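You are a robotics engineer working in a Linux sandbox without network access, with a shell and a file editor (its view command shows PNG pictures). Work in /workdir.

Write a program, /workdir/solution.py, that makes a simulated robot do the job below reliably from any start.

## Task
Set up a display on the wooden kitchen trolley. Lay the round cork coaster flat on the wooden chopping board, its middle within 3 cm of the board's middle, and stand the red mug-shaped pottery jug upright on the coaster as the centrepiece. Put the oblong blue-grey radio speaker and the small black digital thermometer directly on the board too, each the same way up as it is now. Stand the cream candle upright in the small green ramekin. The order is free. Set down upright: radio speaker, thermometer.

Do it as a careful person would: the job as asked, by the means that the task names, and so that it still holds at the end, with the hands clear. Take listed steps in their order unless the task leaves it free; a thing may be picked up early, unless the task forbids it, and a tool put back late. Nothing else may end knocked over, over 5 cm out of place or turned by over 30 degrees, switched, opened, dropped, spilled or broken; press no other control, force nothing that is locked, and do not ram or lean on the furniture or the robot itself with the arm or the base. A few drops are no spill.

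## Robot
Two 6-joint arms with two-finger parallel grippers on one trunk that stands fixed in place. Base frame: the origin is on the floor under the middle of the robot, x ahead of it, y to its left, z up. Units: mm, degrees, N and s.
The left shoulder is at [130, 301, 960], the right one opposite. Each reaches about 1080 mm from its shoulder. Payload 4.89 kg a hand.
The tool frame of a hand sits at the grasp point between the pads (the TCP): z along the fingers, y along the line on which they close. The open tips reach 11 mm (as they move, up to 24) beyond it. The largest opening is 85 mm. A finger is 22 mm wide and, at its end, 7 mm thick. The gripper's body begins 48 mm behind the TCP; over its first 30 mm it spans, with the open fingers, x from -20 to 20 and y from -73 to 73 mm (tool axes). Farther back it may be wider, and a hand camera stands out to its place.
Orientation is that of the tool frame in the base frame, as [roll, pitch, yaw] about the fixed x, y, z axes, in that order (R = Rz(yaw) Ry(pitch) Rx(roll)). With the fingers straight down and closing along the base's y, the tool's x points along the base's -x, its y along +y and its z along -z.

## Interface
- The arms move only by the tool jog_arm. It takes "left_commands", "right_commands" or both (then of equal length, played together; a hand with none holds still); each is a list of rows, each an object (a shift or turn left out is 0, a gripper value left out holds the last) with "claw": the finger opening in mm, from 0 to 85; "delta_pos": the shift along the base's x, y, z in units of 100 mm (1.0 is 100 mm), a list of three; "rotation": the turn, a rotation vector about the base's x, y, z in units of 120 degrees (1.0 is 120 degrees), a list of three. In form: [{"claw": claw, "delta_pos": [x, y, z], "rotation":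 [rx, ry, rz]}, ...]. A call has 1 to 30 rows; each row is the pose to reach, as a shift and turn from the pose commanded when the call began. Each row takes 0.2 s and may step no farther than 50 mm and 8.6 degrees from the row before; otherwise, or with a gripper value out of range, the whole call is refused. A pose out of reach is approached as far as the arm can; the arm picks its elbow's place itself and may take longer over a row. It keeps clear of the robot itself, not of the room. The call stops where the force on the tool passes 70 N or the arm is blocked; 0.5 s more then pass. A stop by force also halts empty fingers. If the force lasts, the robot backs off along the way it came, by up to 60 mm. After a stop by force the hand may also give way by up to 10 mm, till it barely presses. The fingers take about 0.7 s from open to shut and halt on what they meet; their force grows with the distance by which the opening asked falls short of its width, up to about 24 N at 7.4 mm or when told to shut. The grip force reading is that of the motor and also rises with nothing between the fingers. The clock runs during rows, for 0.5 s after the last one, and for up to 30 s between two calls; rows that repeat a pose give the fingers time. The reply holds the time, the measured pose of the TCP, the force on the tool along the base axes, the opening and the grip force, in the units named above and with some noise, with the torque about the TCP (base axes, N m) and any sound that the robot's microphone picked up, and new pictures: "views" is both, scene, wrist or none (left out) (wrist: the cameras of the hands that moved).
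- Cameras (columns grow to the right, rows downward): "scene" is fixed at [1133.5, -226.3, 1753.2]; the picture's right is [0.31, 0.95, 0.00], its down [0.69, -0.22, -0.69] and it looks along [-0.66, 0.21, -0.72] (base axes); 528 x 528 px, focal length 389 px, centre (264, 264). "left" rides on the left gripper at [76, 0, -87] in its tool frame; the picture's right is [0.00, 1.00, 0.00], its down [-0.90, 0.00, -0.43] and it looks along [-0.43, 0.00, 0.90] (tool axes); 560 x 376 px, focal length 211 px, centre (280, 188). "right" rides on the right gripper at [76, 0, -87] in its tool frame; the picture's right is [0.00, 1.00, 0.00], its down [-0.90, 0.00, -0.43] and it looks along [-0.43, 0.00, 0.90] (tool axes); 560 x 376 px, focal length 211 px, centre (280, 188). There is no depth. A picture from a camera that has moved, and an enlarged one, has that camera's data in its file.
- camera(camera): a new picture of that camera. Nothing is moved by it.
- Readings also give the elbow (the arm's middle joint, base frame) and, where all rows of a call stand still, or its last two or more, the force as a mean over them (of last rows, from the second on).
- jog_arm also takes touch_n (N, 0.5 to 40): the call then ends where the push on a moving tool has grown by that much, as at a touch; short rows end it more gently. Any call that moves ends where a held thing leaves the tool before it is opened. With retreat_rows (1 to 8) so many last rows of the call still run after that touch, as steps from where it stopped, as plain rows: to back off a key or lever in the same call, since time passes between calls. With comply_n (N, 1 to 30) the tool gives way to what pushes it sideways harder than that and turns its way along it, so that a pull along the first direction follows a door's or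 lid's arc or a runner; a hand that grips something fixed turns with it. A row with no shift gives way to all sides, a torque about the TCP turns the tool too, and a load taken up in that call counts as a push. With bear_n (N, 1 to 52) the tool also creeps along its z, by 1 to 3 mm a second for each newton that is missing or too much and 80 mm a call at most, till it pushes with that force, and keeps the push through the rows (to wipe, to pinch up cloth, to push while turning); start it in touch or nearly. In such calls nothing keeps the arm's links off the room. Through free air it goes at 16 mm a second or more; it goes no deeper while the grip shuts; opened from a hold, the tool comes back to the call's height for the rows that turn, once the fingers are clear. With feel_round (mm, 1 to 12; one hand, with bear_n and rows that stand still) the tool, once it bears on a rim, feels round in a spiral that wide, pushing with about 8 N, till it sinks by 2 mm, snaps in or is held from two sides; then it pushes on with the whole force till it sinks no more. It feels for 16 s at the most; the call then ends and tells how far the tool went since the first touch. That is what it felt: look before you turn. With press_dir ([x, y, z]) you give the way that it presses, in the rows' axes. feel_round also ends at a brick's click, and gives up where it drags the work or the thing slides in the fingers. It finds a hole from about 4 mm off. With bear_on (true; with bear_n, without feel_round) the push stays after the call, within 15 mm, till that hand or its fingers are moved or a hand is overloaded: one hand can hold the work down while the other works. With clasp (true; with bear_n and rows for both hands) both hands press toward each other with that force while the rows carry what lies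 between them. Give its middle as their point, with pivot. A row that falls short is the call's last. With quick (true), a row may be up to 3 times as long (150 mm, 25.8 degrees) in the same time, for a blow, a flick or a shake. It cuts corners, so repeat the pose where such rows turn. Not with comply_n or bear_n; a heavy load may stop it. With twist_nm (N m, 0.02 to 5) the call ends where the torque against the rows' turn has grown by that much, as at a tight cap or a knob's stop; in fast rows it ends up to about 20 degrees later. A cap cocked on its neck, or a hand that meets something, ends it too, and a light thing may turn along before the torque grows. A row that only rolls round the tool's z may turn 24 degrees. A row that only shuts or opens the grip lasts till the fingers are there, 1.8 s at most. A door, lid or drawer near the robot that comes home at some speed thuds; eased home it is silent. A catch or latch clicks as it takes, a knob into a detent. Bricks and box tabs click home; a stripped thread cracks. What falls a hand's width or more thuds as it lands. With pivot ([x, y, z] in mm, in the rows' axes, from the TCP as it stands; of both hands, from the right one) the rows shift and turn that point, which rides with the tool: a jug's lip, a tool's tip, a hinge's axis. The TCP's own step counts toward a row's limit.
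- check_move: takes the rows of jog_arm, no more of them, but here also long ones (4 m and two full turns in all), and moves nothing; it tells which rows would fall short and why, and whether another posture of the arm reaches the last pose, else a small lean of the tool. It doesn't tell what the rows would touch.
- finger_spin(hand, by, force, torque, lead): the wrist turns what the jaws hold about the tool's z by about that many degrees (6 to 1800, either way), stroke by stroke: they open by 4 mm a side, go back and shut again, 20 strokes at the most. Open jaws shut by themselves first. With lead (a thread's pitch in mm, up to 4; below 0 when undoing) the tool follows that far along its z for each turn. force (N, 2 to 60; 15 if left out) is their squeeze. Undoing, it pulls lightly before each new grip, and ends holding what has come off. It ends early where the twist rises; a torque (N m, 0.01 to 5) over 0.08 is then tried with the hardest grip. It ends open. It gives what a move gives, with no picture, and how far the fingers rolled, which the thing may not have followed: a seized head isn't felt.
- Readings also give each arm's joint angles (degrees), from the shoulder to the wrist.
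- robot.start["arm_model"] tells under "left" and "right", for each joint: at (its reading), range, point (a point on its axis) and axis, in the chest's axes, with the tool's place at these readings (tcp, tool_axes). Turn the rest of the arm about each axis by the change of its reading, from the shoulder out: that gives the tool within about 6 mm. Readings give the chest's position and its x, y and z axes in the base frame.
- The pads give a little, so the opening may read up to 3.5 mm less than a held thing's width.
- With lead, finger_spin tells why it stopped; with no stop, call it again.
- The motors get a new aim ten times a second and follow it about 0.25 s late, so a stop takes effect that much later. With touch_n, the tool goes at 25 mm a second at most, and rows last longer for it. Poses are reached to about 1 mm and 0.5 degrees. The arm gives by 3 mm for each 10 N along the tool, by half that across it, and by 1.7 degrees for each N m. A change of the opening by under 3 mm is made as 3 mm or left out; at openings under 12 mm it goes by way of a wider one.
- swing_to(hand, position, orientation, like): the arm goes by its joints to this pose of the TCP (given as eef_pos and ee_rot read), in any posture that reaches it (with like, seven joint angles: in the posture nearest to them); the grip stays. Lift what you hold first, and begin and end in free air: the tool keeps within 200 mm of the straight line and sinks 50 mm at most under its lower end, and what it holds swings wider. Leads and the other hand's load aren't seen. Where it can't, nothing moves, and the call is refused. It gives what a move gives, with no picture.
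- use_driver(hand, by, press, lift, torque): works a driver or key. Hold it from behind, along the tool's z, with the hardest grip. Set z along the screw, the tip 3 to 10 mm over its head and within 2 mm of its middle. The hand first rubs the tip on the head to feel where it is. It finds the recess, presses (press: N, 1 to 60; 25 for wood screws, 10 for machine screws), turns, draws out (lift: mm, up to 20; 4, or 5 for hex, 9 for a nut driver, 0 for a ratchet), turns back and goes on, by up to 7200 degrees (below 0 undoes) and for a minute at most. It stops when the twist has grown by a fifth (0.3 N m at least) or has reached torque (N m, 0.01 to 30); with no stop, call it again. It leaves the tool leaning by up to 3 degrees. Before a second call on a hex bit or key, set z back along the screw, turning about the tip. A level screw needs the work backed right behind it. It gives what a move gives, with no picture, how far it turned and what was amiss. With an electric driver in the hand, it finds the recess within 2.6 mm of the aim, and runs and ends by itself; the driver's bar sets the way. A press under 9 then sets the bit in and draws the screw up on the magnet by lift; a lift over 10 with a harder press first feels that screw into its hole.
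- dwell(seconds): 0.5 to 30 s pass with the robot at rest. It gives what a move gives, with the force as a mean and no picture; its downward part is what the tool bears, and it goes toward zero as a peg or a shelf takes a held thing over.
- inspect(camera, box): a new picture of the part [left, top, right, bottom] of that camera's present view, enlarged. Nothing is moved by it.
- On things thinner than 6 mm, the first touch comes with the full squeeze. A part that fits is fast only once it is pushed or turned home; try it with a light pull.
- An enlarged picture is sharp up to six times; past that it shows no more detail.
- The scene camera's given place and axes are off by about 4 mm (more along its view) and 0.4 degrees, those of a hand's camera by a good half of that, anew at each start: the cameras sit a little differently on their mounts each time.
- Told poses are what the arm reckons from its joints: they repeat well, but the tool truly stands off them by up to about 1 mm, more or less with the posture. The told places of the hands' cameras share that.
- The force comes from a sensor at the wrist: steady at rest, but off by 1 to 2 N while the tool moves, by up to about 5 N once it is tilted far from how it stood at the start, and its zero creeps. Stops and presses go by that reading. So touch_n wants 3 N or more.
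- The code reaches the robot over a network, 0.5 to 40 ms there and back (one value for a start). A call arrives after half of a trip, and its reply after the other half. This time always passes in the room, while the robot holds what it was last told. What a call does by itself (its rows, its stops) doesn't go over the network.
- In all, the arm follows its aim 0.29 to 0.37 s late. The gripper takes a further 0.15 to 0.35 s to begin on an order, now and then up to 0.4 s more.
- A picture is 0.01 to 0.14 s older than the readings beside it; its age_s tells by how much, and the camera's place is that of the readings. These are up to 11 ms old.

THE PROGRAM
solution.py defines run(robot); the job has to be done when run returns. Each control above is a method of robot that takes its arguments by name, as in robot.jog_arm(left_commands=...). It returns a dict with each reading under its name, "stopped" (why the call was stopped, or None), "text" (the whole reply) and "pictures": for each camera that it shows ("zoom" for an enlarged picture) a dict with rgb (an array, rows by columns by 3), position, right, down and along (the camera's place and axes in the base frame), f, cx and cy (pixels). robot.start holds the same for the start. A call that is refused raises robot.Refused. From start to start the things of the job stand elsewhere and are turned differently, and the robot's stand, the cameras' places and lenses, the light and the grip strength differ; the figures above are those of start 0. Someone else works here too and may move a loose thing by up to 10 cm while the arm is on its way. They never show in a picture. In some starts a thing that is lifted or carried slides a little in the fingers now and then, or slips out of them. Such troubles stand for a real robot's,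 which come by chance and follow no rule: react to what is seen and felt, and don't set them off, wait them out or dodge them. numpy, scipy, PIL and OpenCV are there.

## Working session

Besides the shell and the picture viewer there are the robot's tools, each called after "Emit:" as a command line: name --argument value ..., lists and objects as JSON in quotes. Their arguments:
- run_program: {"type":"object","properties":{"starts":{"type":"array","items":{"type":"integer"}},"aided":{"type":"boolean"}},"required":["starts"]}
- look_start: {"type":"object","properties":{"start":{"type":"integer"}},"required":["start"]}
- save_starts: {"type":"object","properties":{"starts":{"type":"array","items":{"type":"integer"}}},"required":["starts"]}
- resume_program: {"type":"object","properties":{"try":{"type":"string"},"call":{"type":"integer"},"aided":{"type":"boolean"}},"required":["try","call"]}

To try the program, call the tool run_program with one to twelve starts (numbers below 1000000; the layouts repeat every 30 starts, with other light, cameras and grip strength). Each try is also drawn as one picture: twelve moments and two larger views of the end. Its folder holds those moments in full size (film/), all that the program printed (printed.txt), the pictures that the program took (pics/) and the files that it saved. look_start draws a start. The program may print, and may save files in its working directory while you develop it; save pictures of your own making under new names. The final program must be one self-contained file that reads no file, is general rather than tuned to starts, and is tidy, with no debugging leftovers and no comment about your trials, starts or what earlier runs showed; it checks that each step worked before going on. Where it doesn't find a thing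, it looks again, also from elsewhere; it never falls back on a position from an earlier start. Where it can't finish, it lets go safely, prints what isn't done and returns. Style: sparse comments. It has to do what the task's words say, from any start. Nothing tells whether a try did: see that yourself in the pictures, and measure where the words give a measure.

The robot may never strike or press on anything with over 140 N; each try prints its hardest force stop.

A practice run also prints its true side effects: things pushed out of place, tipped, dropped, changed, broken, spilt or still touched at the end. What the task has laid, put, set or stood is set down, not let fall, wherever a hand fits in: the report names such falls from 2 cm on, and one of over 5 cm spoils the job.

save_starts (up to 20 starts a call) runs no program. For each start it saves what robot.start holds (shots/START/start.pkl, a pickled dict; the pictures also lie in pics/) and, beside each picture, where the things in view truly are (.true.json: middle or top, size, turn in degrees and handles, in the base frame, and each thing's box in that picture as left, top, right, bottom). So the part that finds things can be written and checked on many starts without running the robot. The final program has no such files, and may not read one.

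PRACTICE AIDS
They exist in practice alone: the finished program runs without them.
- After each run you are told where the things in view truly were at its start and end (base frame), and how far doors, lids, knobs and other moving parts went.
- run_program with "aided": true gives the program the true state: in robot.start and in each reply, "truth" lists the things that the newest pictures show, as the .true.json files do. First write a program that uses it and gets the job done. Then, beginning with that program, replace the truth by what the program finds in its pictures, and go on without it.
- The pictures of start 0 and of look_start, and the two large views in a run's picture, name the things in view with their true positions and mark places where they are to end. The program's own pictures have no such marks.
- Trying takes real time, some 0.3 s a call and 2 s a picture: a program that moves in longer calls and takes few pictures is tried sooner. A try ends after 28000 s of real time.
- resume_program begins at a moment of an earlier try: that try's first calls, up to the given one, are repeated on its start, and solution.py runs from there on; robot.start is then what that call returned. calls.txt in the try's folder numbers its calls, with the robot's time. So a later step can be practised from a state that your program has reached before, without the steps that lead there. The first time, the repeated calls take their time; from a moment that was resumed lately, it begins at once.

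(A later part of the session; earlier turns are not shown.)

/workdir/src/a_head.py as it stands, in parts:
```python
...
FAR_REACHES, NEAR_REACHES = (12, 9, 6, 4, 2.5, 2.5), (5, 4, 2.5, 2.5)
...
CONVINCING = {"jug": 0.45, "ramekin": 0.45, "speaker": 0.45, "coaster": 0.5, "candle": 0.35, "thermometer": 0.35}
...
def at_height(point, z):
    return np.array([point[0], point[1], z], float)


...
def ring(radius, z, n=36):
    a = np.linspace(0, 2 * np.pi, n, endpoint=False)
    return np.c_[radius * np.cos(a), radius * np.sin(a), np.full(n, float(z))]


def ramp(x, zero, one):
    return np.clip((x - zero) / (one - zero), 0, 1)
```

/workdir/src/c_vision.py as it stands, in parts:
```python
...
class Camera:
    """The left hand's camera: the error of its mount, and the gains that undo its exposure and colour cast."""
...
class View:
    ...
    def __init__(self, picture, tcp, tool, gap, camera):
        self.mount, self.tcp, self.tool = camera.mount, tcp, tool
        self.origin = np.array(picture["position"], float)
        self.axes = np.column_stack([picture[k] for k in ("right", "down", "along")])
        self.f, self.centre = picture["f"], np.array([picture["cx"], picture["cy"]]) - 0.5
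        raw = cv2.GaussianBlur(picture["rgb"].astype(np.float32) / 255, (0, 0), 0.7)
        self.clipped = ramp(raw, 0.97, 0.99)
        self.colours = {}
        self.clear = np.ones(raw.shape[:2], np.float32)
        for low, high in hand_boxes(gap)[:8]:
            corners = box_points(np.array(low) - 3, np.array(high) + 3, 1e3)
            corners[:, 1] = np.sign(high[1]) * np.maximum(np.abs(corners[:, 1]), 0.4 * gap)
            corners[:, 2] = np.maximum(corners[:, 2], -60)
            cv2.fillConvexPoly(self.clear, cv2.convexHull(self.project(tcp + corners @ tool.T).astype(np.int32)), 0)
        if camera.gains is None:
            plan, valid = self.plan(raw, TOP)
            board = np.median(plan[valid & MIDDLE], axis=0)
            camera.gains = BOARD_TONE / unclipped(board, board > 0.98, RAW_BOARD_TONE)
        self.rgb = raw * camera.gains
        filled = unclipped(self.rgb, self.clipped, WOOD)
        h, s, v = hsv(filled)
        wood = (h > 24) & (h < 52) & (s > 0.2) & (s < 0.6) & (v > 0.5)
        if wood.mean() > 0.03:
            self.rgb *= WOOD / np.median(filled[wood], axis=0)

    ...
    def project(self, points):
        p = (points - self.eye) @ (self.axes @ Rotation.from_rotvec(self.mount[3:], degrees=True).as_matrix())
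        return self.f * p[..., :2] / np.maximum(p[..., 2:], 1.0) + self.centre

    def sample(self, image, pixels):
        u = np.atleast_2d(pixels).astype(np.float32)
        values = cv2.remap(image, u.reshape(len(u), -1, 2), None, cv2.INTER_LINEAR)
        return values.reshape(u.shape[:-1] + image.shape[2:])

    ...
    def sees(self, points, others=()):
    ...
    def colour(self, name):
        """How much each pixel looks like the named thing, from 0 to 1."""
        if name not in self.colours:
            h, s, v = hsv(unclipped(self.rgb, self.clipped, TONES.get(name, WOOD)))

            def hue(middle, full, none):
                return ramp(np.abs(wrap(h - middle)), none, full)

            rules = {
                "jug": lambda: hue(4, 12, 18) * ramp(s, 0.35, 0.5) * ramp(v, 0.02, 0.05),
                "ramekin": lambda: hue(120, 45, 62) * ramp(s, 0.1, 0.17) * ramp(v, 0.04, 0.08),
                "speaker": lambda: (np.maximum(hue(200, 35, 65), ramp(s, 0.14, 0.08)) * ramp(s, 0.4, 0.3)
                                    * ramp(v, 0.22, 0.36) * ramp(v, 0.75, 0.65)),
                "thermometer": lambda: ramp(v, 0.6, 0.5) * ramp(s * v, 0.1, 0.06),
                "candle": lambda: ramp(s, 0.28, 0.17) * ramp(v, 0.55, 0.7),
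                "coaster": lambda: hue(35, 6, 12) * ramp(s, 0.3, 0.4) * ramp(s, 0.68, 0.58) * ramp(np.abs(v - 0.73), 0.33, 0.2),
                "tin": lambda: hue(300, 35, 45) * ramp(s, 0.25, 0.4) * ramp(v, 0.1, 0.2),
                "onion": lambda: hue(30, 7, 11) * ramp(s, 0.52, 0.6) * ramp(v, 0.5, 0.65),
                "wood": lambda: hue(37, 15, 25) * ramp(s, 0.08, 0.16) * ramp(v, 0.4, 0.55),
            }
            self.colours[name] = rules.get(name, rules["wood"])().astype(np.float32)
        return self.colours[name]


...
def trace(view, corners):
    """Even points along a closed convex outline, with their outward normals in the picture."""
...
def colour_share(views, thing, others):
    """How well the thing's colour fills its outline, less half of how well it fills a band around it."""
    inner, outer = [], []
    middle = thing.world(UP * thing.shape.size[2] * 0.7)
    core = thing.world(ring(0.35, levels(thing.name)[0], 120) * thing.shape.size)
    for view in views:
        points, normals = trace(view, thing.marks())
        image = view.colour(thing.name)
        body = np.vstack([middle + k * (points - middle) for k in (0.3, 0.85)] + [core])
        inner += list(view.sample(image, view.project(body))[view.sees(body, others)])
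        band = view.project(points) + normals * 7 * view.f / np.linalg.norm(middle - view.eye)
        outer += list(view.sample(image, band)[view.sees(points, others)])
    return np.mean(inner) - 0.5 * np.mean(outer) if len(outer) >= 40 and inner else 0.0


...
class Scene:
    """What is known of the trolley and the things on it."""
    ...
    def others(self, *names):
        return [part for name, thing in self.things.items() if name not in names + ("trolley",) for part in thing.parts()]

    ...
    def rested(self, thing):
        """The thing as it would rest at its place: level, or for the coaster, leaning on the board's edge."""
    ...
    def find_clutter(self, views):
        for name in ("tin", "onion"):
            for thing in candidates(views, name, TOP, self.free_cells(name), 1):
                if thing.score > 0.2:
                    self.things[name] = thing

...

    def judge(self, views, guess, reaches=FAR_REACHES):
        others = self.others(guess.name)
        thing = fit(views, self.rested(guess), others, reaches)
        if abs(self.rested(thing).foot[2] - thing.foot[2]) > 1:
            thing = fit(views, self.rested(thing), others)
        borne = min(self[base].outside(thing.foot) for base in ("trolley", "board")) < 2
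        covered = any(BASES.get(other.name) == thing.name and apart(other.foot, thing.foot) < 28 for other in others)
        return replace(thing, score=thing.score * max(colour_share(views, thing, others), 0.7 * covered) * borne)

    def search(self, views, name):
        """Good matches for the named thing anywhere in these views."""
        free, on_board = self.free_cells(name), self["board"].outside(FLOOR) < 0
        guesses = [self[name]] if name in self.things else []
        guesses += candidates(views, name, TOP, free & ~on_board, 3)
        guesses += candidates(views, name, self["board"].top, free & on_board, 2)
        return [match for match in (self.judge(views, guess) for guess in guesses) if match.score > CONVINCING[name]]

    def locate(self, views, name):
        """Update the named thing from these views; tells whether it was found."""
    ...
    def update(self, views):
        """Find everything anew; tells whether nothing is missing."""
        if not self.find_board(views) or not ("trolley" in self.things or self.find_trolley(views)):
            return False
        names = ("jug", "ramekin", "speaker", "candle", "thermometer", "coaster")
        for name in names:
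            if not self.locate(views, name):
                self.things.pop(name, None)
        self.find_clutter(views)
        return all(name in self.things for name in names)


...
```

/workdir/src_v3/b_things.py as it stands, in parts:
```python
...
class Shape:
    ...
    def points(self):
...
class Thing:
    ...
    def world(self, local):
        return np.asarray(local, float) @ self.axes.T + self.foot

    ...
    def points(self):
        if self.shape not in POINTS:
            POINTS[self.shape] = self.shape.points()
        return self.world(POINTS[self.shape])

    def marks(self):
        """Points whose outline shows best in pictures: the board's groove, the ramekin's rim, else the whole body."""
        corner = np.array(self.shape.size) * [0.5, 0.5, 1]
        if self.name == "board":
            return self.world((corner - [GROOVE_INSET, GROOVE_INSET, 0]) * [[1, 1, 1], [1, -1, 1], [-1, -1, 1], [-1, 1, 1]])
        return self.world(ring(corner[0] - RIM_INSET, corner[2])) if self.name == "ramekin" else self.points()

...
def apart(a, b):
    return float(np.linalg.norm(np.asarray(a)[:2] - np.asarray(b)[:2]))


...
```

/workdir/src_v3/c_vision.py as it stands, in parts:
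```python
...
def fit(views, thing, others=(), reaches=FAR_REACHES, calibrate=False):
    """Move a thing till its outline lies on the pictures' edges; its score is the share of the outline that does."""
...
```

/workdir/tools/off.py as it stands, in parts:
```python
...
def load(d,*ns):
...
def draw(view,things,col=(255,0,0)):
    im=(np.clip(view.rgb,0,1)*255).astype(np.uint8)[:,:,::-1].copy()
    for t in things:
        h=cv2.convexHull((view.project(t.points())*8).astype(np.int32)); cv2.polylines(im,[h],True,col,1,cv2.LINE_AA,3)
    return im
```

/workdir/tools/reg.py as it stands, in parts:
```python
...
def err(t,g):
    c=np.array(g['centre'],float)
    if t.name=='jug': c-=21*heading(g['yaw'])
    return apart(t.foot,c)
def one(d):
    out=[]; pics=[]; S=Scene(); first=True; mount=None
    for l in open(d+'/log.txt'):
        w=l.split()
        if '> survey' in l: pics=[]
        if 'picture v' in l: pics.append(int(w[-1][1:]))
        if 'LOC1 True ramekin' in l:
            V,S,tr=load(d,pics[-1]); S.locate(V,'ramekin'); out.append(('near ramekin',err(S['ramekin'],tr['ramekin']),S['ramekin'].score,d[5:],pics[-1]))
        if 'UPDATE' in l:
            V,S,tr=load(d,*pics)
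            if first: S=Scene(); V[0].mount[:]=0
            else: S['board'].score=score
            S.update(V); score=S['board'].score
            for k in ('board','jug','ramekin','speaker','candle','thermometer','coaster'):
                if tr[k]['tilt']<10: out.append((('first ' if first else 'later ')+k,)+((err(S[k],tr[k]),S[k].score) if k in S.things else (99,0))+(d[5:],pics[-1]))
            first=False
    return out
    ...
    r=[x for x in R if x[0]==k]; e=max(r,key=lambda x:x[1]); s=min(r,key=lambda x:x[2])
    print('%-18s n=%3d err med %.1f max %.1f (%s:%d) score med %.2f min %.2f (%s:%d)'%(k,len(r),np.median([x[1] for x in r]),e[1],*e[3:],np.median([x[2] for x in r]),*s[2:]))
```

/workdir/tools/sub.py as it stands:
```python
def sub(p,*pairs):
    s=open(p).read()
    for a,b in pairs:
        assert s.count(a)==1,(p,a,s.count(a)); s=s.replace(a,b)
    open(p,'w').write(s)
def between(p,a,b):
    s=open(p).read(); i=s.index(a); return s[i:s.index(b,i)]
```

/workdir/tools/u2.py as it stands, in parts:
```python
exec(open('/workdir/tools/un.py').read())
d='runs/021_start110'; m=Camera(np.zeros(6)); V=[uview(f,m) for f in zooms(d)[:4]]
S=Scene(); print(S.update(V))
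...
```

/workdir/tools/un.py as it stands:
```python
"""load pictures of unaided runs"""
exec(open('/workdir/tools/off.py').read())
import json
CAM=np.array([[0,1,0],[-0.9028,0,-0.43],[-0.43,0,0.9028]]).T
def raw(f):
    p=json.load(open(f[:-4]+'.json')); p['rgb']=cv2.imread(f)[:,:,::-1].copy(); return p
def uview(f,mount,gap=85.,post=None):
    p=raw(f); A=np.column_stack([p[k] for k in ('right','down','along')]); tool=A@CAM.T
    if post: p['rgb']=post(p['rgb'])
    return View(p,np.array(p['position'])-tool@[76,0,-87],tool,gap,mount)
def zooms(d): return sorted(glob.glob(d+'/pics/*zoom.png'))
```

```bash
cd /workdir && python3 - <<'EOF'
s=open('tools/reg.py').read()
a=s.index("        if 'LOC1 True ramekin'"); b=s.index("        if 'UPDATE'")
s=s[:a]+'''        if 'LOC1 True' in l:
            k=w[4]; V,S,tr=load(d,pics[-1]); ok=S.locate(V,k)
            out.append(('near '+k,)+((err(S[k],tr[k]),S[k].score) if ok else (99,0))+(d[5:],pics[-1]))
'''+s[b:]
s=s.replace("score med %.2f min %.2f (%s:%d)'%(k,len(r),","score med %.2f min %.2f (%s:%d) bad %d'%(k,len(r),").replace("*s[2:]))","*s[2:],sum(x[1]>8 for x in r)))")
s=s.replace("""                if tr[k]['tilt']<10: out""","""                if k in tr and tr[k]['tilt']<10: out""")
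s=s.replace("S.update(V); score=S['board'].score","S.update(V); score=S['board'].score if 'board' in S.things else 0")
open('tools/reg.py','w').write(s)
EOF
( for g in 0 1.35 '[0.9,1.08,1.2]'; do echo "GAIN $g"; GAIN=$g python3 tools/reg.py '' 016; done; echo OLD; SRC=src_v3 python3 tools/reg.py '' 016 ) > out/reg1.txt 2>&1; cat out/reg1.txt
```

```text
Still running in the background as job /tmp/bash_jobs.1000/c82f5a36d357 (pid 9028).
```

```bash
cd /workdir && cat out/reg1.txt
```

```text
GAIN 0
first board        n= 12 err med 1.9 max 3.2 (016_start15:13) score med 0.92 min 0.90 (016_start24:13) bad 0
first candle       n= 12 err med 2.0 max 3.9 (016_start24:13) score med 0.64 min 0.55 (016_start16:13) bad 0
first coaster      n= 12 err med 1.9 max 4.2 (016_start24:13) score med 0.86 min 0.79 (016_start20:13) bad 0
first jug          n= 12 err med 2.0 max 4.9 (016_start15:13) score med 0.71 min 0.68 (016_start16:13) bad 0
first ramekin      n= 12 err med 2.0 max 4.4 (016_start24:13) score med 0.97 min 0.95 (016_start16:13) bad 0
first speaker      n= 12 err med 2.4 max 4.5 (016_start24:13) score med 0.70 min 0.66 (016_start19:13) bad 0
first thermometer  n= 12 err med 2.0 max 3.4 (016_start15:13) score med 0.71 min 0.57 (016_start16:13) bad 0
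later board        n= 61 err med 2.0 max 3.4 (016_start15:50) score med 0.93 min 0.90 (016_start15:255) bad 0
later candle       n= 61 err med 2.8 max 5.5 (016_start15:99) score med 0.64 min 0.39 (016_start21:107) bad 0
later coaster      n= 61 err med 1.9 max 4.5 (016_start24:49) score med 0.93 min 0.66 (016_start24:264) bad 0
later jug          n= 61 err med 2.1 max 4.7 (016_start15:99) score med 0.75 min 0.64 (016_start22:258) bad 0
later ramekin      n= 61 err med 2.4 max 4.2 (016_start15:99) score med 0.68 min 0.59 (016_start18:202) bad 0
later speaker      n= 61 err med 2.5 max 4.6 (016_start24:106) score med 0.72 min 0.61 (016_start20:51) bad 0
later thermometer  n= 61 err med 1.9 max 4.2 (016_start15:50) score med 0.69 min 0.57 (016_start16:63) bad 0
near candle        n= 24 err med 2.2 max 3.7 (016_start24:19) score med 0.78 min 0.49 (016_start18:19) bad 0
near coaster       n= 98 err med 1.9 max 4.1 (016_start15:56) score med 0.79 min 0.58 (016_start24:55) bad 0
near jug           n= 28 err med 2.4 max 4.7 (016_start15:211) score med 0.74 min 0.66 (016_start15:208) bad 0
near ramekin       n= 12 err med 1.6 max 3.6 (016_start24:38) score med 0.90 min 0.80 (016_start22:42) bad 0
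near speaker       n= 24 err med 2.3 max 3.8 (016_start15:163) score med 0.82 min 0.75 (016_start18:156) bad 0
near thermometer   n= 24 err med 1.9 max 3.5 (016_start19:115) score med 0.97 min 0.74 (016_start23:145) bad 0
GAIN 1.35
first board        n= 12 err med 1.9 max 3.2 (016_start15:13) score med 0.86 min 0.75 (016_start24:13) bad 0
first candle       n= 12 err med 1.9 max 3.9 (016_start24:13) score med 0.65 min 0.57 (016_start14:13) bad 0
first coaster      n= 12 err med 1.9 max 4.2 (016_start24:13) score med 0.90 min 0.83 (016_start20:13) bad 0
first jug          n= 12 err med 2.0 max 4.8 (016_start15:13) score med 0.70 min 0.66 (016_start18:13) bad 0
first ramekin      n= 12 err med 2.0 max 4.5 (016_start24:13) score med 0.98 min 0.95 (016_start16:13) bad 0
first speaker      n= 12 err med 2.6 max 4.3 (016_start24:13) score med 0.67 min 0.63 (016_start17:13) bad 0
first thermometer  n= 12 err med 2.0 max 3.4 (016_start19:13) score med 0.69 min 0.59 (016_start16:13) bad 0
later board        n= 61 err med 1.9 max 3.4 (016_start15:50) score med 0.91 min 0.83 (016_start24:49) bad 0
later candle       n= 61 err med 3.0 max 99.0 (016_start21:58) score med 0.57 min 0.00 (016_start21:58) bad 5
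later coaster      n= 61 err med 1.9 max 4.6 (016_start24:49) score med 0.94 min 0.66 (016_start24:264) bad 0
later jug          n= 61 err med 2.3 max 4.8 (016_start15:157) score med 0.73 min 0.63 (016_start22:258) bad 0
later ramekin      n= 61 err med 2.3 max 4.3 (016_start15:99) score med 0.68 min 0.58 (016_start18:202) bad 0
later speaker      n= 61 err med 2.7 max 4.7 (016_start24:106) score med 0.70 min 0.59 (016_start20:51) bad 0
later thermometer  n= 61 err med 2.0 max 4.5 (016_start24:158) score med 0.65 min 0.46 (016_start19:304) bad 0
near candle        n= 24 err med 2.3 max 3.7 (016_start24:19) score med 0.75 min 0.45 (016_start18:19) bad 0
near coaster       n= 98 err med 2.0 max 99.0 (016_start13:67) score med 0.77 min 0.00 (016_start13:67) bad 8
near jug           n= 28 err med 2.4 max 4.7 (016_start15:211) score med 0.74 min 0.65 (016_start15:208) bad 0
near ramekin       n= 12 err med 1.6 max 3.6 (016_start24:38) score med 0.91 min 0.80 (016_start24:38) bad 0
near speaker       n= 24 err med 2.3 max 3.8 (016_start24:161) score med 0.84 min 0.73 (016_start22:164) bad 0
near thermometer   n= 24 err med 2.0 max 3.6 (016_start19:115) score med 0.95 min 0.67 (016_start23:145) bad 0
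GAIN [0.9,1.08,1.2]
first board        n= 12 err med 1.9 max 3.2 (016_start15:13) score med 0.92 min 0.90 (016_start24:13) bad 0
first candle       n= 12 err med 2.0 max 3.9 (016_start24:13) score med 0.65 min 0.56 (016_start16:13) bad 0
first coaster      n= 12 err med 1.9 max 4.2 (016_start24:13) score med 0.87 min 0.79 (016_start20:13) bad 0
first jug          n= 12 err med 2.0 max 4.9 (016_start15:13) score med 0.71 min 0.68 (016_start16:13) bad 0
first ramekin      n= 12 err med 1.9 max 4.4 (016_start24:13) score med 0.97 min 0.96 (016_start16:13) bad 0
first speaker      n= 12 err med 2.4 max 4.5 (016_start24:13) score med 0.70 min 0.62 (016_start19:13) bad 0
first thermometer  n= 12 err med 2.0 max 3.4 (016_start15:13) score med 0.71 min 0.58 (016_start16:13) bad 0
later board        n= 61 err med 2.0 max 3.4 (016_start15:50) score med 0.93 min 0.90 (016_start15:255) bad 0
later candle       n= 61 err med 2.8 max 5.5 (016_start15:99) score med 0.64 min 0.38 (016_start20:206) bad 0
later coaster      n= 61 err med 1.9 max 4.5 (016_start24:49) score med 0.93 min 0.66 (016_start20:250) bad 0
later jug          n= 61 err med 2.1 max 4.7 (016_start15:99) score med 0.75 min 0.64 (016_start22:258) bad 0
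later ramekin      n= 61 err med 2.3 max 4.2 (016_start15:99) score med 0.68 min 0.59 (016_start18:202) bad 0
later speaker      n= 61 err med 2.5 max 4.6 (016_start24:106) score med 0.73 min 0.61 (016_start20:51) bad 0
later thermometer  n= 61 err med 1.9 max 4.2 (016_start15:50) score med 0.70 min 0.57 (016_start16:63) bad 0
near candle        n= 24 err med 2.2 max 3.7 (016_start24:19) score med 0.79 min 0.49 (016_start18:19) bad 0
near coaster       n= 98 err med 1.9 max 4.1 (016_start15:56) score med 0.78 min 0.58 (016_start24:55) bad 0
near jug           n= 28 err med 2.4 max 4.6 (016_start15:211) score med 0.74 min 0.66 (016_start15:208) bad 0
near ramekin       n= 12 err med 1.6 max 3.7 (016_start24:38) score med 0.89 min 0.80 (016_start24:38) bad 0
near speaker       n= 24 err med 2.3 max 3.8 (016_start15:163) score med 0.82 min 0.75 (016_start22:164) bad 0
near thermometer   n= 24 err med 1.9 max 3.5 (016_start19:115) score med 0.97 min 0.75 (016_start23:145) bad 0
OLD
first board        n= 12 err med 1.9 max 3.2 (016_start15:13) score med 0.92 min 0.90 (016_start24:13) bad 0
first candle       n= 12 err med 2.0 max 3.9 (016_start24:13) score med 0.63 min 0.55 (016_start16:13) bad 0
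first coaster      n= 12 err med 2.0 max 4.2 (016_start24:13) score med 0.86 min 0.76 (016_start20:13) bad 0
first jug          n= 12 err med 2.0 max 5.0 (016_start15:13) score med 0.71 min 0.68 (016_start16:13) bad 0
first ramekin      n= 12 err med 2.0 max 4.4 (016_start24:13) score med 0.97 min 0.96 (016_start16:13) bad 0
first speaker      n= 12 err med 2.4 max 4.5 (016_start24:13) score med 0.70 min 0.64 (016_start20:13) bad 0
first thermometer  n= 12 err med 2.0 max 3.4 (016_start19:13) score med 0.69 min 0.57 (016_start16:13) bad 0
later board        n= 61 err med 2.0 max 3.4 (016_start15:50) score med 0.93 min 0.90 (016_start15:255) bad 0
later candle       n= 61 err med 2.8 max 5.5 (016_start15:99) score med 0.62 min 0.38 (016_start21:58) bad 0
later coaster      n= 61 err med 1.9 max 4.6 (016_start24:49) score med 0.93 min 0.66 (016_start20:250) bad 0
later jug          n= 61 err med 2.1 max 4.8 (016_start15:99) score med 0.75 min 0.65 (016_start22:258) bad 0
later ramekin      n= 61 err med 2.4 max 4.2 (016_start15:99) score med 0.68 min 0.58 (016_start18:202) bad 0
later speaker      n= 61 err med 2.5 max 4.6 (016_start24:106) score med 0.73 min 0.60 (016_start20:51) bad 0
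later thermometer  n= 61 err med 1.9 max 4.2 (016_start24:158) score med 0.68 min 0.56 (016_start16:63) bad 0
near candle        n= 24 err med 2.2 max 3.7 (016_start24:19) score med 0.78 min 0.48 (016_start18:19) bad 0
near coaster       n= 98 err med 1.9 max 4.1 (016_start15:56) score med 0.76 min 0.48 (016_start14:84) bad 0
near jug           n= 28 err med 2.5 max 4.7 (016_start15:211) score med 0.74 min 0.66 (016_start15:208) bad 0
near ramekin       n= 12 err med 1.6 max 3.7 (016_start24:38) score med 0.89 min 0.79 (016_start22:42) bad 0
near speaker       n= 24 err med 2.3 max 3.8 (016_start15:163) score med 0.83 min 0.75 (016_start18:156) bad 0
near thermometer   n= 24 err med 1.9 max 3.5 (016_start19:115) score med 0.97 min 0.74 (016_start23:145) bad 0
```

```bash
cd /workdir && cat > tools/u5.py <<'EOF'
"""u5.py run:view:name ... : outline and colour scores with overlays"""
exec(open('/workdir/tools/off.py').read())
rows=[]
for a in sys.argv[1:]:
    d,ns,k=a.split(':'); d='runs/'+d; V,S,tr=load(d,*map(int,ns.split(',')))
    o=S.others(k); g=S.rested(S[k]); t=fit(V,g,o,NEAR_REACHES)
    print(a,'guess',g.foot,'fit',t.foot,'true',tr[k]['centre'],'outline %.2f colour %.2f'%(t.score,colour_share(V,t,o)),'locate',S.locate(V,k),S[k].score)
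    for v in V:
        if v.sees(t.points()).mean()>0.3:
            rows.append(np.hstack([draw(v,[t]),cv2.cvtColor((v.colour(k)*v.clear*255).astype(np.uint8),cv2.COLOR_GRAY2BGR)]))
cv2.imwrite('out/a.png',cv2.resize(np.vstack(rows),None,fx=.8,fy=.8,interpolation=cv2.INTER_AREA))
EOF
grep -n "picture" runs/016_start21/log.txt | sed -n '14,24p' | tr '\n' ' '; GAIN=1.35 python3 tools/u5.py 016_start13:67:coaster 016_start21:56,58:candle;  python3 - <<'EOF'
import os
os.environ['GAIN']='1.35'
exec(open('/workdir/tools/off.py').read())
for d in sorted(glob.glob('runs/016*'))[:6]:
    for l in open(d+'/log.txt'):
        if 'picture v' in l: n=int(l.split()[-1][1:])
        if 'LOC1 True coaster' in l:
            V,S,tr=load(d,n); o=S.others('coaster'); t=fit(V,S.rested(S['coaster']),o,NEAR_REACHES); c=colour_share(V,t,o)
            if t.score*c<0.5: print(d,n,'outline %.2f colour %.2f'%(t.score,c),V[0].tcp)
EOF
```

```text
80: 37   68.0   picture v037 84: 39   70.4   picture v039 88: 41   73.8   picture v041 92: 43   76.2   picture v043 96: 45   78.5   picture v045 100: 47   80.9   picture v047 107: 50   85.6   picture v050 116: 56   96.1   picture v056 118: 58   99.2   picture v058 131: 60  107.1   picture v060 137: 64  116.6   picture v064 016_start13:67:coaster guess [814.42  54.13 900.  ] fit [814.52  53.68 900.  ] true [815.0, 55.0, 902.0] outline 0.98 colour 0.24 locate False 0.8
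016_start21:56,58:candle guess [654.83 486.79 906.  ] fit [654.82 484.51 906.  ] true [655.0, 487.0, 955.0] outline 0.60 colour 0.44 locate False 0.8
runs/016_start13 63 outline 0.93 colour 0.36 [ 782.4   48.3 1074.3]
runs/016_start13 67 outline 0.98 colour 0.24 [815.2  69.  944.7]
runs/016_start13 74 outline 0.95 colour 0.25 [ 784.    41.5 1074.9]
runs/016_start13 79 outline 0.92 colour 0.32 [ 784.    41.5 1074.9]
runs/016_start13 250 outline 0.94 colour 0.46 [ 494.6  186.2 1011. ]
runs/016_start15 63 outline 0.97 colour 0.18 [ 783.8   42.9 1075. ]
runs/016_start15 74 outline 0.96 colour 0.16 [ 784.8   39.6 1074.9]
runs/016_start18 60 outline 0.94 colour 0.38 [ 782.9   98.  1074.8]
runs/016_start18 64 outline 0.99 colour 0.20 [813.  116.2 944.3]
runs/016_start18 71 outline 0.96 colour 0.34 [ 781.4   90.2 1075.4]
runs/016_start18 76 outline 0.91 colour 0.38 [ 781.4   90.2 1075.4]
runs/016_start18 243 outline 0.94 colour 0.46 [ 497.   209.3 1010.8]
```

View /workdir/out/a.png

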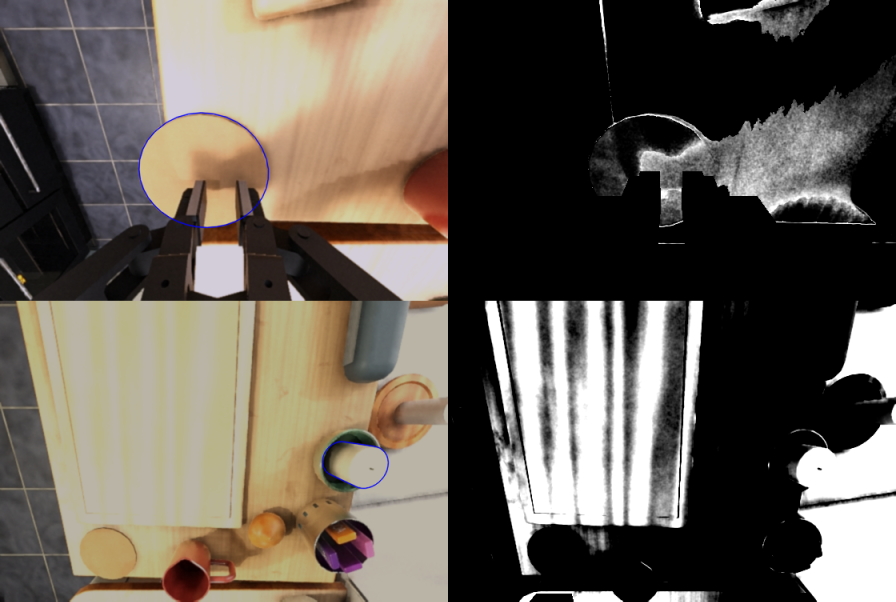

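```bash
cd /workdir && python3 - <<'EOF'
exec(open('tools/sub.py').read())
sub('src/c_vision.py',
('''"coaster": lambda: hue(35, 6, 12) * ramp(s, 0.3, 0.4) * ramp(s, 0.68, 0.58) * ramp(np.abs(v - 0.73), 0.33, 0.2),''',
 '''"coaster": lambda: (hue(35, 6, 12) * ramp(s, 0.3, 0.4) * ramp(s, 0.68, 0.58) * ramp(v, 0.4, 0.55)
                                    * (1 - self.glare)),'''),
('''        self.clipped = ramp(raw, 0.97, 0.99)
''','''        self.clipped, self.glare = ramp(raw, 0.97, 0.99), ramp(raw.min(2), 0.8, 0.92)
'''))
EOF
cat > tools/u6.py <<'EOF'
exec(open('/workdir/tools/off.py').read())
import multiprocessing as mp; cv2.setNumThreads(1)
def one(d):
    out=[]
    for l in open(d+'/log.txt'):
        if 'picture v' in l: n=int(l.split()[-1][1:])
        if 'LOC1 True coaster' in l:
            V,S,tr=load(d,n); o=S.others('coaster'); t=fit(V,S.rested(S['coaster']),o,NEAR_REACHES); c=colour_share(V,t,o)
            if t.score>0.6: out.append((round(float(t.score*c),2),round(float(c),2),d[5:],n))
    return out
with mp.Pool(2) as P: R=sorted(sum(P.map(one,sorted(glob.glob('runs/01[67]*'))),[]))
print(os.environ.get('GAIN'),len(R),'median',R[len(R)//2][0],R[:5])
EOF
for g in 0 1.1 1.2 1.35 1.5 '[1.15,1.28,1.35]' '[1.35,1.22,1.15]' 0.75; do GAIN=$g python3 tools/u6.py; done
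```

```text
0 193 median 0.78 [(0.35, 0.37, '016_start22', 247), (0.47, 0.49, '017_start26', 262), (0.57, 0.59, '017_start36', 55), (0.58, 0.64, '016_start19', 66), (0.58, 0.65, '017_start69', 66)]
1.1 193 median 0.77 [(0.34, 0.35, '016_start22', 247), (0.45, 0.47, '017_start26', 262), (0.55, 0.59, '017_start40', 247), (0.57, 0.58, '017_start36', 55), (0.58, 0.6, '016_start13', 250)]
1.2 193 median 0.77 [(0.19, 0.21, '017_start26', 262), (0.34, 0.35, '016_start15', 63), (0.34, 0.35, '016_start22', 247), (0.36, 0.39, '016_start18', 71), (0.37, 0.38, '016_start18', 64)]
1.35 193 median 0.75 [(0.2, 0.21, '016_start18', 64), (0.2, 0.21, '016_start22', 247), (0.21, 0.22, '016_start15', 74), (0.23, 0.24, '016_start15', 63), (0.23, 0.24, '016_start19', 66)]
1.5 193 median 0.78 [(0.1, 0.1, '016_start19', 66), (0.11, 0.11, '016_start19', 77), (0.16, 0.17, '017_start27', 271), (0.24, 0.25, '016_start19', 293), (0.26, 0.27, '016_start15', 79)]
[1.15,1.28,1.35] 193 median 0.72 [(0.16, 0.18, '017_start35', 47), (0.21, 0.23, '016_start20', 64), (0.23, 0.24, '017_start42', 58), (0.26, 0.28, '016_start16', 65), (0.28, 0.31, '016_start23', 74)]
[1.35,1.22,1.15] 193 median 0.73 [(-0.1, -0.11, '016_start18', 243), (-0.04, -0.04, '017_start35', 238), (-0.02, -0.02, '017_start26', 262), (-0.0, -0.0, '017_start41', 261), (0.02, 0.02, '016_start24', 253)]
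0.75 193 median 0.77 [(0.35, 0.36, '016_start22', 247), (0.45, 0.47, '017_start26', 262), (0.57, 0.59, '017_start36', 55), (0.58, 0.64, '016_start19', 66), (0.58, 0.65, '017_start69', 66)]
```

```bash
cd /workdir && cat tools/fa.py; python3 tools/u5.py 016_start22:247:coaster 017_start26:262:coaster; SRC=src_v3 python3 tools/u6.py; python3 - <<'EOF'
exec(open('/workdir/tools/off.py').read())
for d,n in (('016_start22',247),('017_start26',262)):
    (v,),S,tr=load('runs/'+d,n); c=S['coaster']
    for r in (42,58):
        P=c.world(ring(r,5)); P=P[v.sees(P,S.others('coaster'))]
        print(d,r,len(P),[np.percentile(v.sample(x,v.project(P)),[10,50,90]) for x in hsv(v.rgb)])
EOF
```

```text
exec(open('/workdir/tools/off.py').read())
import multiprocessing as mp,re; cv2.setNumThreads(1)
def one(d):
    out=[]; rng=np.random.default_rng(1)
    for l in open(d+'/log.txt'):
        m=re.search(r'LOC1 True (\w+)',l)
        if not m: continue
        name=m[1]; V,S,tr=load(d,int(l.split()[0])); t=S[name]
        for k in range(5):
            g=replace(t,foot=t.foot+heading(rng.uniform(0,360))*rng.uniform(15,100))
            r=S.judge(V,g,NEAR_REACHES)
            if apart(r.foot,t.foot)>10: out.append((name,r.score,apart(r.foot,t.foot),d[5:]+':'+l.split()[0]))
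    return out
with mp.Pool(2) as P: R=sum(P.map(one,sorted(glob.glob('runs/01[67]*'))),[])
for k in sorted({r[0] for r in R}):
    r=sorted([x for x in R if x[0]==k],key=lambda x:-x[1]); print(k,len(r),' '.join('%.2f(%.0fmm %s)'%x[1:] for x in r[:4]))
016_start22:247:coaster guess [527.41 150.64 918.  ] fit [527.65 150.58 918.  ] true [526.0, 152.0, 920.0] outline 0.96 colour 0.37 locate True 0.6737432969502094
017_start26:262:coaster guess [506.73 253.93 918.  ] fit [506.75 254.28 918.  ] true [509.0, 255.0, 920.0] outline 0.96 colour 0.49 locate True 0.6733037114153574
None 193 median 0.77 [(0.32, 0.34, '016_start22', 247), (0.42, 0.44, '017_start26', 262), (0.48, 0.55, '016_start14', 84), (0.57, 0.59, '016_start13', 250), (0.57, 0.6, '016_start23', 58)]
016_start22 42 13 [array([27.35, 27.82, 33.31]), array([0.47, 0.49, 0.51]), array([0.49, 0.5 , 0.72])]
016_start22 58 15 [array([32.02, 35.73, 40.87]), array([0.2 , 0.28, 0.39]), array([0.63, 0.7 , 0.87])]
017_start26 42 12 [array([27.51, 28.77, 33.3 ]), array([0.47, 0.49, 0.51]), array([0.51, 0.52, 0.73])]
017_start26 58 15 [array([33.1 , 37.61, 42.41]), array([0.2 , 0.28, 0.38]), array([0.62, 0.76, 0.89])]
```

View /workdir/out/a.png

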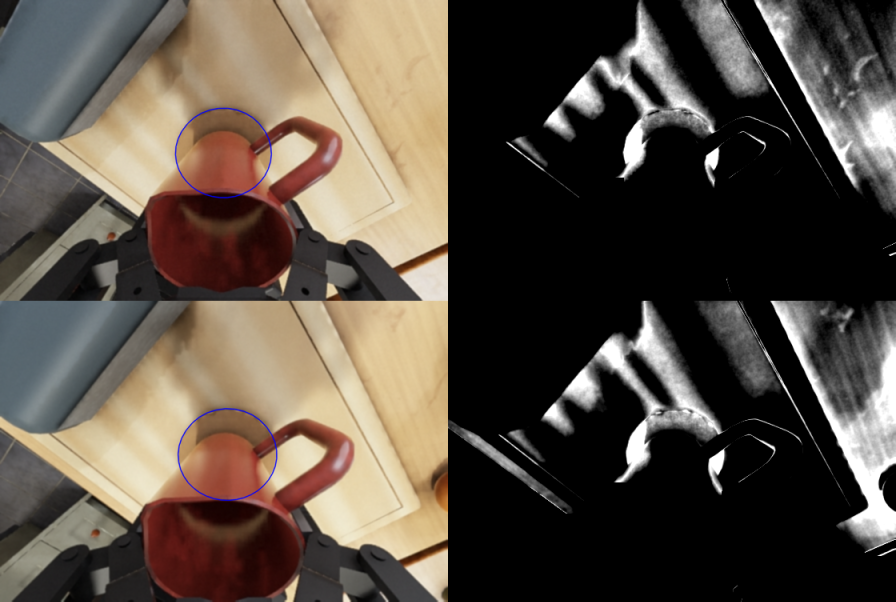

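```bash
cd /workdir && python3 - <<'EOF'
exec(open('tools/sub.py').read())
sub('src/c_vision.py',
('''        return replace(thing, score=thing.score * max(colour_share(views, thing, others), 0.7 * covered) * borne)
''','''        plain = ramp(thing.score, 0.7, 0.9) if thing.name == "coaster" else 0
        return replace(thing, score=thing.score * max(colour_share(views, thing, others), 0.7 * max(covered, plain)) * borne)
'''),
('''    def judge(self, views, guess, reaches=FAR_REACHES):
''','''    def judge(self, views, guess, reaches=FAR_REACHES):
        """Score a guess by outline and colour. The outline alone does for a covered base or a wholly traced coaster."""
'''))
EOF
cat > tools/u7.py <<'EOF'
"""best false coaster found by a full search, in close views and surveys"""
exec(open('/workdir/tools/off.py').read())
import multiprocessing as mp; cv2.setNumThreads(1); CONVINCING['coaster']=0
def one(d):
    out=[]; ns=sorted(int(f[-7:-4]) for f in glob.glob(d+'/v*.pkl'))
    for n in ns[5::3]:
        V,S,tr=load(d,n)
        if 'coaster' not in S.things: continue
        S.things.pop('coaster')
        for t in S.search(V,'coaster'):
            if apart(t.foot,tr['coaster']['centre'])>12: out.append((round(float(t.score),2),d[5:],n,t.foot.round()))
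    return out
with mp.Pool(2) as P: R=sorted(sum(P.map(one,sorted(glob.glob('runs/016*'))),[]),key=lambda r:-r[0])
print(os.environ.get('GAIN'),len(R),*R[:5],sep='\n')
EOF
python3 tools/u7.py; GAIN=1.35 python3 tools/u7.py; python3 tools/fa.py
```

```text
None
879
(0.72, '016_start14', 131, array([621., 384., 910.]))
(0.6, '016_start19', 52, array([564., 485., 900.]))
(0.53, '016_start14', 149, array([677., 379., 910.]))
(0.52, '016_start18', 156, array([643., 535., 900.]))
(0.52, '016_start23', 157, array([535., 479., 900.]))
1.35
1040
(0.72, '016_start14', 131, array([619., 384., 911.]))
(0.67, '016_start14', 131, array([621., 384., 910.]))
(0.63, '016_start18', 39, array([833., 319., 900.]))
(0.59, '016_start23', 169, array([689., 408., 900.]))
(0.53, '016_start14', 149, array([683., 380., 910.]))
candle 245 0.23(12mm 016_start15:17) 0.21(38mm 016_start24:19) 0.19(14mm 016_start13:17) 0.18(14mm 017_start26:17)
coaster 898 0.29(13mm 016_start20:53) 0.29(13mm 016_start14:57) 0.28(14mm 017_start26:58) 0.27(14mm 016_start23:47)
jug 285 0.65(30mm 017_start35:201) 0.24(32mm 016_start19:261) 0.17(23mm 016_start15:208) 0.14(40mm 016_start19:229)
ramekin 125 0.20(27mm 016_start17:37) 0.20(34mm 016_start16:52) 0.19(22mm 017_start30:97) 0.18(33mm 016_start20:40)
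speaker 240 0.59(22mm 016_start24:161) 0.55(32mm 016_start23:97) 0.49(19mm 017_start27:186) 0.47(40mm 017_start30:225)
thermometer 250 0.62(14mm 017_start41:124) 0.54(22mm 017_start36:104) 0.47(20mm 017_start42:100) 0.45(16mm 016_start18:102)
```

```bash
cd /workdir && SRC=src_v3 python3 tools/u7.py; grep -n "^201\|^200" runs/017_start35/log.txt | cut -c1-170; python3 - <<'EOF'
exec(open('/workdir/tools/off.py').read())
rows=[]
for d,n in (('016_start14',131),('016_start19',52),('016_start14',149),('016_start23',157)):
    V,S,tr=load('runs/'+d,n); S.things.pop('coaster'); CONVINCING['coaster']=0
    t=max((t for t in S.search(V,'coaster') if apart(t.foot,tr['coaster']['centre'])>12),key=lambda t:t.score); o=S.others('coaster')
    print(d,n,t.foot,t.score,colour_share(V,t,o),V[0].sees(trace(V[0],t.marks())[0],o).sum())
    rows.append(draw(V[0],[t]))
cv2.imwrite('out/a.png',cv2.resize(np.vstack([np.hstack(rows[:2]),np.hstack(rows[2:])]),None,fx=.8,fy=.8,interpolation=cv2.INTER_AREA))
EOF
```

```text
None
881
(0.74, '016_start14', 131, array([621., 384., 910.]))
(0.71, '016_start14', 131, array([620., 384., 910.]))
(0.56, '016_start14', 149, array([677., 379., 910.]))
(0.55, '016_start18', 156, array([643., 535., 900.]))
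(0.55, '016_start19', 52, array([564., 485., 900.]))
397:200  346.2   jog l 3  claw=85.0 [822.3, 248.9, 1075.4] [-179.9, 0.2, 138.1] F [0.1, -0.2, 0.2] T [0.02, 0.0, 0.02] gap 84.8  
398:201  346.2   picture v201
399:201  346.2     search jug -> jug  [814.3 277.4 900. ] yaw 93 score 0.63 err [ 1.3 -1.6] 3
400:201  346.2   LOC1 True jug  [814.3 277.4 900. ] yaw 93 score 0.63 err [ 1.3 -1.6] 3
401:201  346.2   grip jug Grip(turn=45, width=69, height=72, opening=85) goal [561.6 206.1 923. ] 93
402:201  346.2 > reach_for jug 
016_start14 131 [621.23 383.66 909.66] 0.71617913 0.92227167 45
016_start19 52 [564.31 484.69 900.  ] 0.5965062 0.7257265 46
016_start14 149 [676.83 378.94 909.82] 0.52692074 0.7789518 52
016_start23 157 [535.23 479.47 900.  ] 0.5221295 0.77289754 58
```

View /workdir/out/a.png

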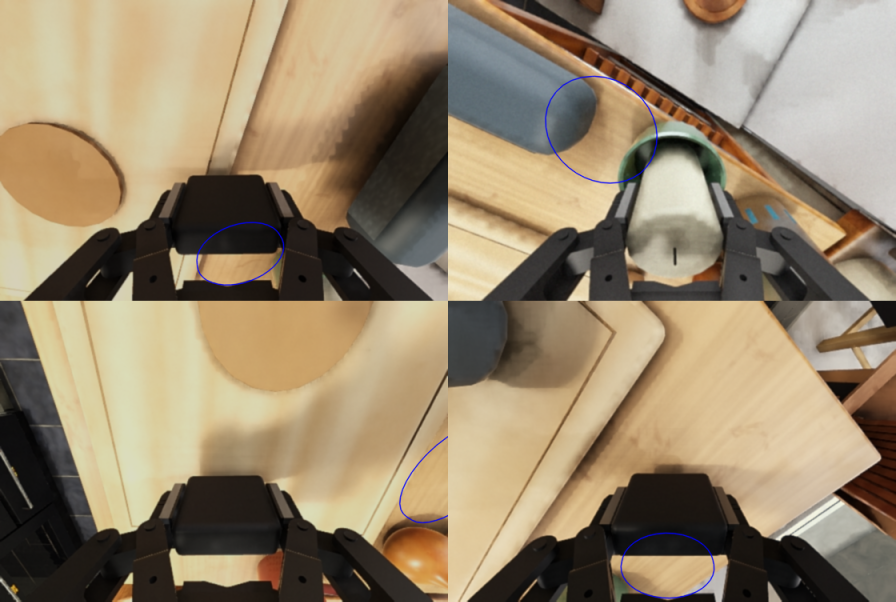

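```bash
cd /workdir; ( GAIN=1.4 python3 tools/reg.py '' 016 | awk '$NF>0 || /min 0.[0-4]/'; echo TRACK; python3 tools/tr.py '' all 016 017 | tail -12; echo TRACK 1.35; GAIN=1.35 python3 tools/tr.py '' all 016 017 | tail -16 ) > out/reg2.txt 2>&1; cut -c1-200 out/reg2.txt
```

```text
Still running in the background as job /tmp/bash_jobs.1000/cf86415fc7fc (pid 9538).
```

```bash
cd /workdir && cut -c1-220 out/reg2.txt
```

```text
later candle       n= 61 err med 2.9 max 99.0 (016_start21:58) score med 0.56 min 0.00 (016_start21:58) bad 4
later thermometer  n= 61 err med 2.0 max 4.4 (016_start24:158) score med 0.64 min 0.35 (016_start19:217) bad 0
near candle        n= 24 err med 2.3 max 3.7 (016_start24:19) score med 0.73 min 0.41 (016_start18:19) bad 0
near coaster       n= 98 err med 1.9 max 99.0 (016_start24:55) score med 0.74 min 0.00 (016_start24:55) bad 1
TRACK
candle episodes 25 bad episodes 0 views 247.0 bad 0.0 minfit 0.59
thermometer episodes 25 bad episodes 0 views 449.0 bad 0.0 minfit 0.74
speaker episodes 24 bad episodes 0 views 358.0 bad 0.0 minfit 0.76
jug episodes 25 bad episodes 0 views 322.0 bad 0.0 minfit 0.65
TRACK 1.35
candle episodes 25 bad episodes 0 views 247.0 bad 0.0 minfit 0.55
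thermometer episodes 25 bad episodes 0 views 449.0 bad 0.0 minfit 0.74
speaker episodes 24 bad episodes 0 views 358.0 bad 0.0 minfit 0.74
jug episodes 25 bad episodes 0 views 322.0 bad 0.0 minfit 0.66
```

```bash
cd /workdir && GAIN=1.4 python3 tools/u5.py 016_start24:55:coaster; cat > tools/u8.py <<'EOF'
exec(open('/workdir/tools/un.py').read())
d='runs/021_start110'; cam=Camera(np.zeros(6)); Z=zooms(d); S=Scene(); S.update([uview(f,cam) for f in Z[:4]])
high=[raw(f)['position'][2]>1350 for f in Z]; groups=[]
for f,h,p in zip(Z,high,[False]+high):
    if h and (not p or len(groups[-1])==8): groups.append([])
    if h: groups[-1].append(f)
for G in groups[1:5]:
    V=[uview(f,cam) for f in G]
    for n in (2,4,8):
        T=Scene(); T.things=dict(S.things); T.things['candle']=replace(S['candle'],foot=at_height(S['ramekin'].foot,906))
        if n>2: T.things.pop('candle')
        print(G[0][-12:],n,T.update(V[:n]),{k[:4]:(*map(int,t.foot),round(float(t.score),2)) for k,t in T.things.items() if k in ('candle','coaster','thermometer','speaker')})
EOF
python3 tools/u8.py
```

```text
016_start24:55:coaster guess [815.21 103.51 900.  ] fit [809.77 105.65 900.  ] true [763.0, 143.0, 902.0] outline 0.14 colour 0.22 locate False 0.8
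071_zoom.png 2 True {'spea': (467, 542, 900, 0.62), 'cand': (626, 516, 906, 0.43), 'ther': (407, 454, 900, 0.71), 'coas': (813, 149, 900, 0.85)}
071_zoom.png 4 False {'spea': (467, 543, 900, 0.66), 'ther': (407, 454, 900, 0.7), 'coas': (813, 149, 900, 0.85), 'cand': (626, 520, 900, 0.41)}
071_zoom.png 8 False {'spea': (467, 543, 900, 0.7), 'ther': (407, 454, 900, 0.76), 'coas': (813, 149, 900, 0.8), 'cand': (626, 519, 900, 0.43)}
152_zoom.png 2 True {'spea': (467, 543, 900, 0.65), 'cand': (626, 516, 906, 0.38), 'ther': (700, 180, 918, 0.69), 'coas': (813, 150, 900, 0.92)}
152_zoom.png 4 False {'spea': (467, 543, 900, 0.69), 'ther': (700, 180, 918, 0.74), 'coas': (812, 149, 900, 0.91), 'cand': (627, 520, 900, 0.37)}
152_zoom.png 8 False {'spea': (468, 543, 900, 0.72), 'ther': (700, 180, 918, 0.78), 'coas': (812, 149, 900, 0.85), 'cand': (626, 519, 900, 0.41)}
219_zoom.png 2 True {'spea': (419, 261, 918, 0.83), 'cand': (626, 516, 906, 0.44), 'ther': (701, 180, 918, 0.72), 'coas': (813, 149, 900, 0.87)}
219_zoom.png 4 False {'spea': (419, 259, 918, 0.78), 'ther': (701, 180, 918, 0.74), 'coas': (813, 149, 900, 0.89), 'cand': (627, 520, 900, 0.41)}
219_zoom.png 8 False {'spea': (419, 259, 918, 0.78), 'ther': (700, 180, 918, 0.78), 'coas': (813, 149, 900, 0.84), 'cand': (626, 519, 900, 0.45)}
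241_zoom.png 2 True {'spea': (419, 259, 918, 0.84), 'cand': (626, 516, 906, 0.42), 'ther': (700, 180, 918, 0.71), 'coas': (813, 149, 900, 0.88)}
241_zoom.png 4 False {'spea': (419, 259, 918, 0.8), 'ther': (700, 180, 918, 0.73), 'coas': (813, 149, 900, 0.86), 'cand': (627, 520, 900, 0.41)}
241_zoom.png 8 False {'spea': (419, 259, 918, 0.8), 'ther': (700, 179, 918, 0.78), 'coas': (813, 149, 900, 0.85), 'cand': (627, 519, 900, 0.43)}
```

View /workdir/out/a.png

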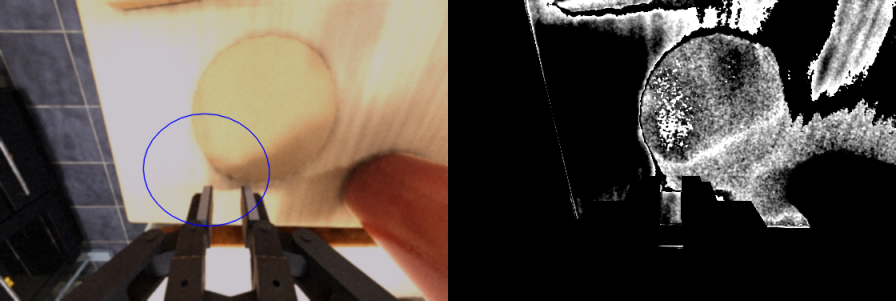

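```bash
cd /workdir && python3 - <<'EOF'
exec(open('tools/sub.py').read())
sub('src/c_vision.py',
('''        """Find everything anew; tells whether nothing is missing."""''','''        """Find everything anew, twice over where one thing may hide another; tells whether nothing is missing."""'''),
('''        self.find_clutter(views)
        return all(name in self.things for name in names)
''','''        missing = [name for name in names if name not in self.things and not self.locate(views, name)]
        self.find_clutter(views)
        return not missing
'''),
('''        outer += list(view.sample(image, band)[view.sees(points, others)])''','''        outer += list(view.sample(image * (1 - view.clipped.min(2)), band)[view.sees(points, others)])'''))
EOF
python3 tools/u8.py;  GAIN=1.4 python3 tools/reg.py '' 016 | awk '$NF>0 || /min 0.[0-4]/'
```

```text
071_zoom.png 2 True {'spea': (467, 542, 900, 0.62), 'cand': (626, 516, 906, 0.55), 'ther': (407, 454, 900, 0.71), 'coas': (813, 149, 900, 0.85)}
071_zoom.png 4 True {'spea': (467, 543, 900, 0.66), 'ther': (407, 454, 900, 0.7), 'coas': (813, 149, 900, 0.85), 'cand': (626, 520, 900, 0.47)}
071_zoom.png 8 True {'spea': (467, 543, 900, 0.7), 'ther': (407, 454, 900, 0.76), 'coas': (813, 149, 900, 0.8), 'cand': (626, 519, 900, 0.48)}
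152_zoom.png 2 True {'spea': (467, 543, 900, 0.65), 'cand': (626, 516, 906, 0.47), 'ther': (700, 180, 918, 0.69), 'coas': (813, 150, 900, 0.92)}
152_zoom.png 4 True {'spea': (467, 543, 900, 0.69), 'ther': (700, 180, 918, 0.74), 'coas': (812, 149, 900, 0.91), 'cand': (627, 520, 900, 0.42)}
152_zoom.png 8 True {'spea': (468, 543, 900, 0.72), 'ther': (700, 180, 918, 0.78), 'coas': (812, 149, 900, 0.85), 'cand': (626, 519, 900, 0.46)}
219_zoom.png 2 True {'spea': (419, 261, 918, 0.83), 'cand': (626, 516, 906, 0.55), 'ther': (701, 180, 918, 0.72), 'coas': (813, 149, 900, 0.87)}
219_zoom.png 4 True {'spea': (419, 259, 918, 0.78), 'ther': (701, 180, 918, 0.74), 'coas': (813, 149, 900, 0.89), 'cand': (627, 520, 900, 0.47)}
219_zoom.png 8 True {'spea': (419, 259, 918, 0.78), 'ther': (700, 180, 918, 0.78), 'coas': (813, 149, 900, 0.84), 'cand': (626, 519, 900, 0.49)}
241_zoom.png 2 True {'spea': (419, 259, 918, 0.84), 'cand': (626, 516, 906, 0.53), 'ther': (700, 180, 918, 0.71), 'coas': (813, 149, 900, 0.88)}
241_zoom.png 4 True {'spea': (419, 259, 918, 0.8), 'ther': (700, 180, 918, 0.73), 'coas': (813, 149, 900, 0.86), 'cand': (627, 520, 900, 0.47)}
241_zoom.png 8 True {'spea': (419, 259, 918, 0.8), 'ther': (700, 179, 918, 0.78), 'coas': (813, 149, 900, 0.85), 'cand': (627, 519, 900, 0.47)}
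later candle       n= 61 err med 2.8 max 5.2 (016_start15:99) score med 0.65 min 0.37 (016_start21:225) bad 0
later thermometer  n= 61 err med 2.0 max 4.4 (016_start24:158) score med 0.64 min 0.35 (016_start19:217) bad 0
near candle        n= 24 err med 2.3 max 3.7 (016_start24:19) score med 0.75 min 0.41 (016_start18:19) bad 0
near coaster       n= 98 err med 1.9 max 99.0 (016_start24:55) score med 0.74 min 0.00 (016_start24:55) bad 1
```

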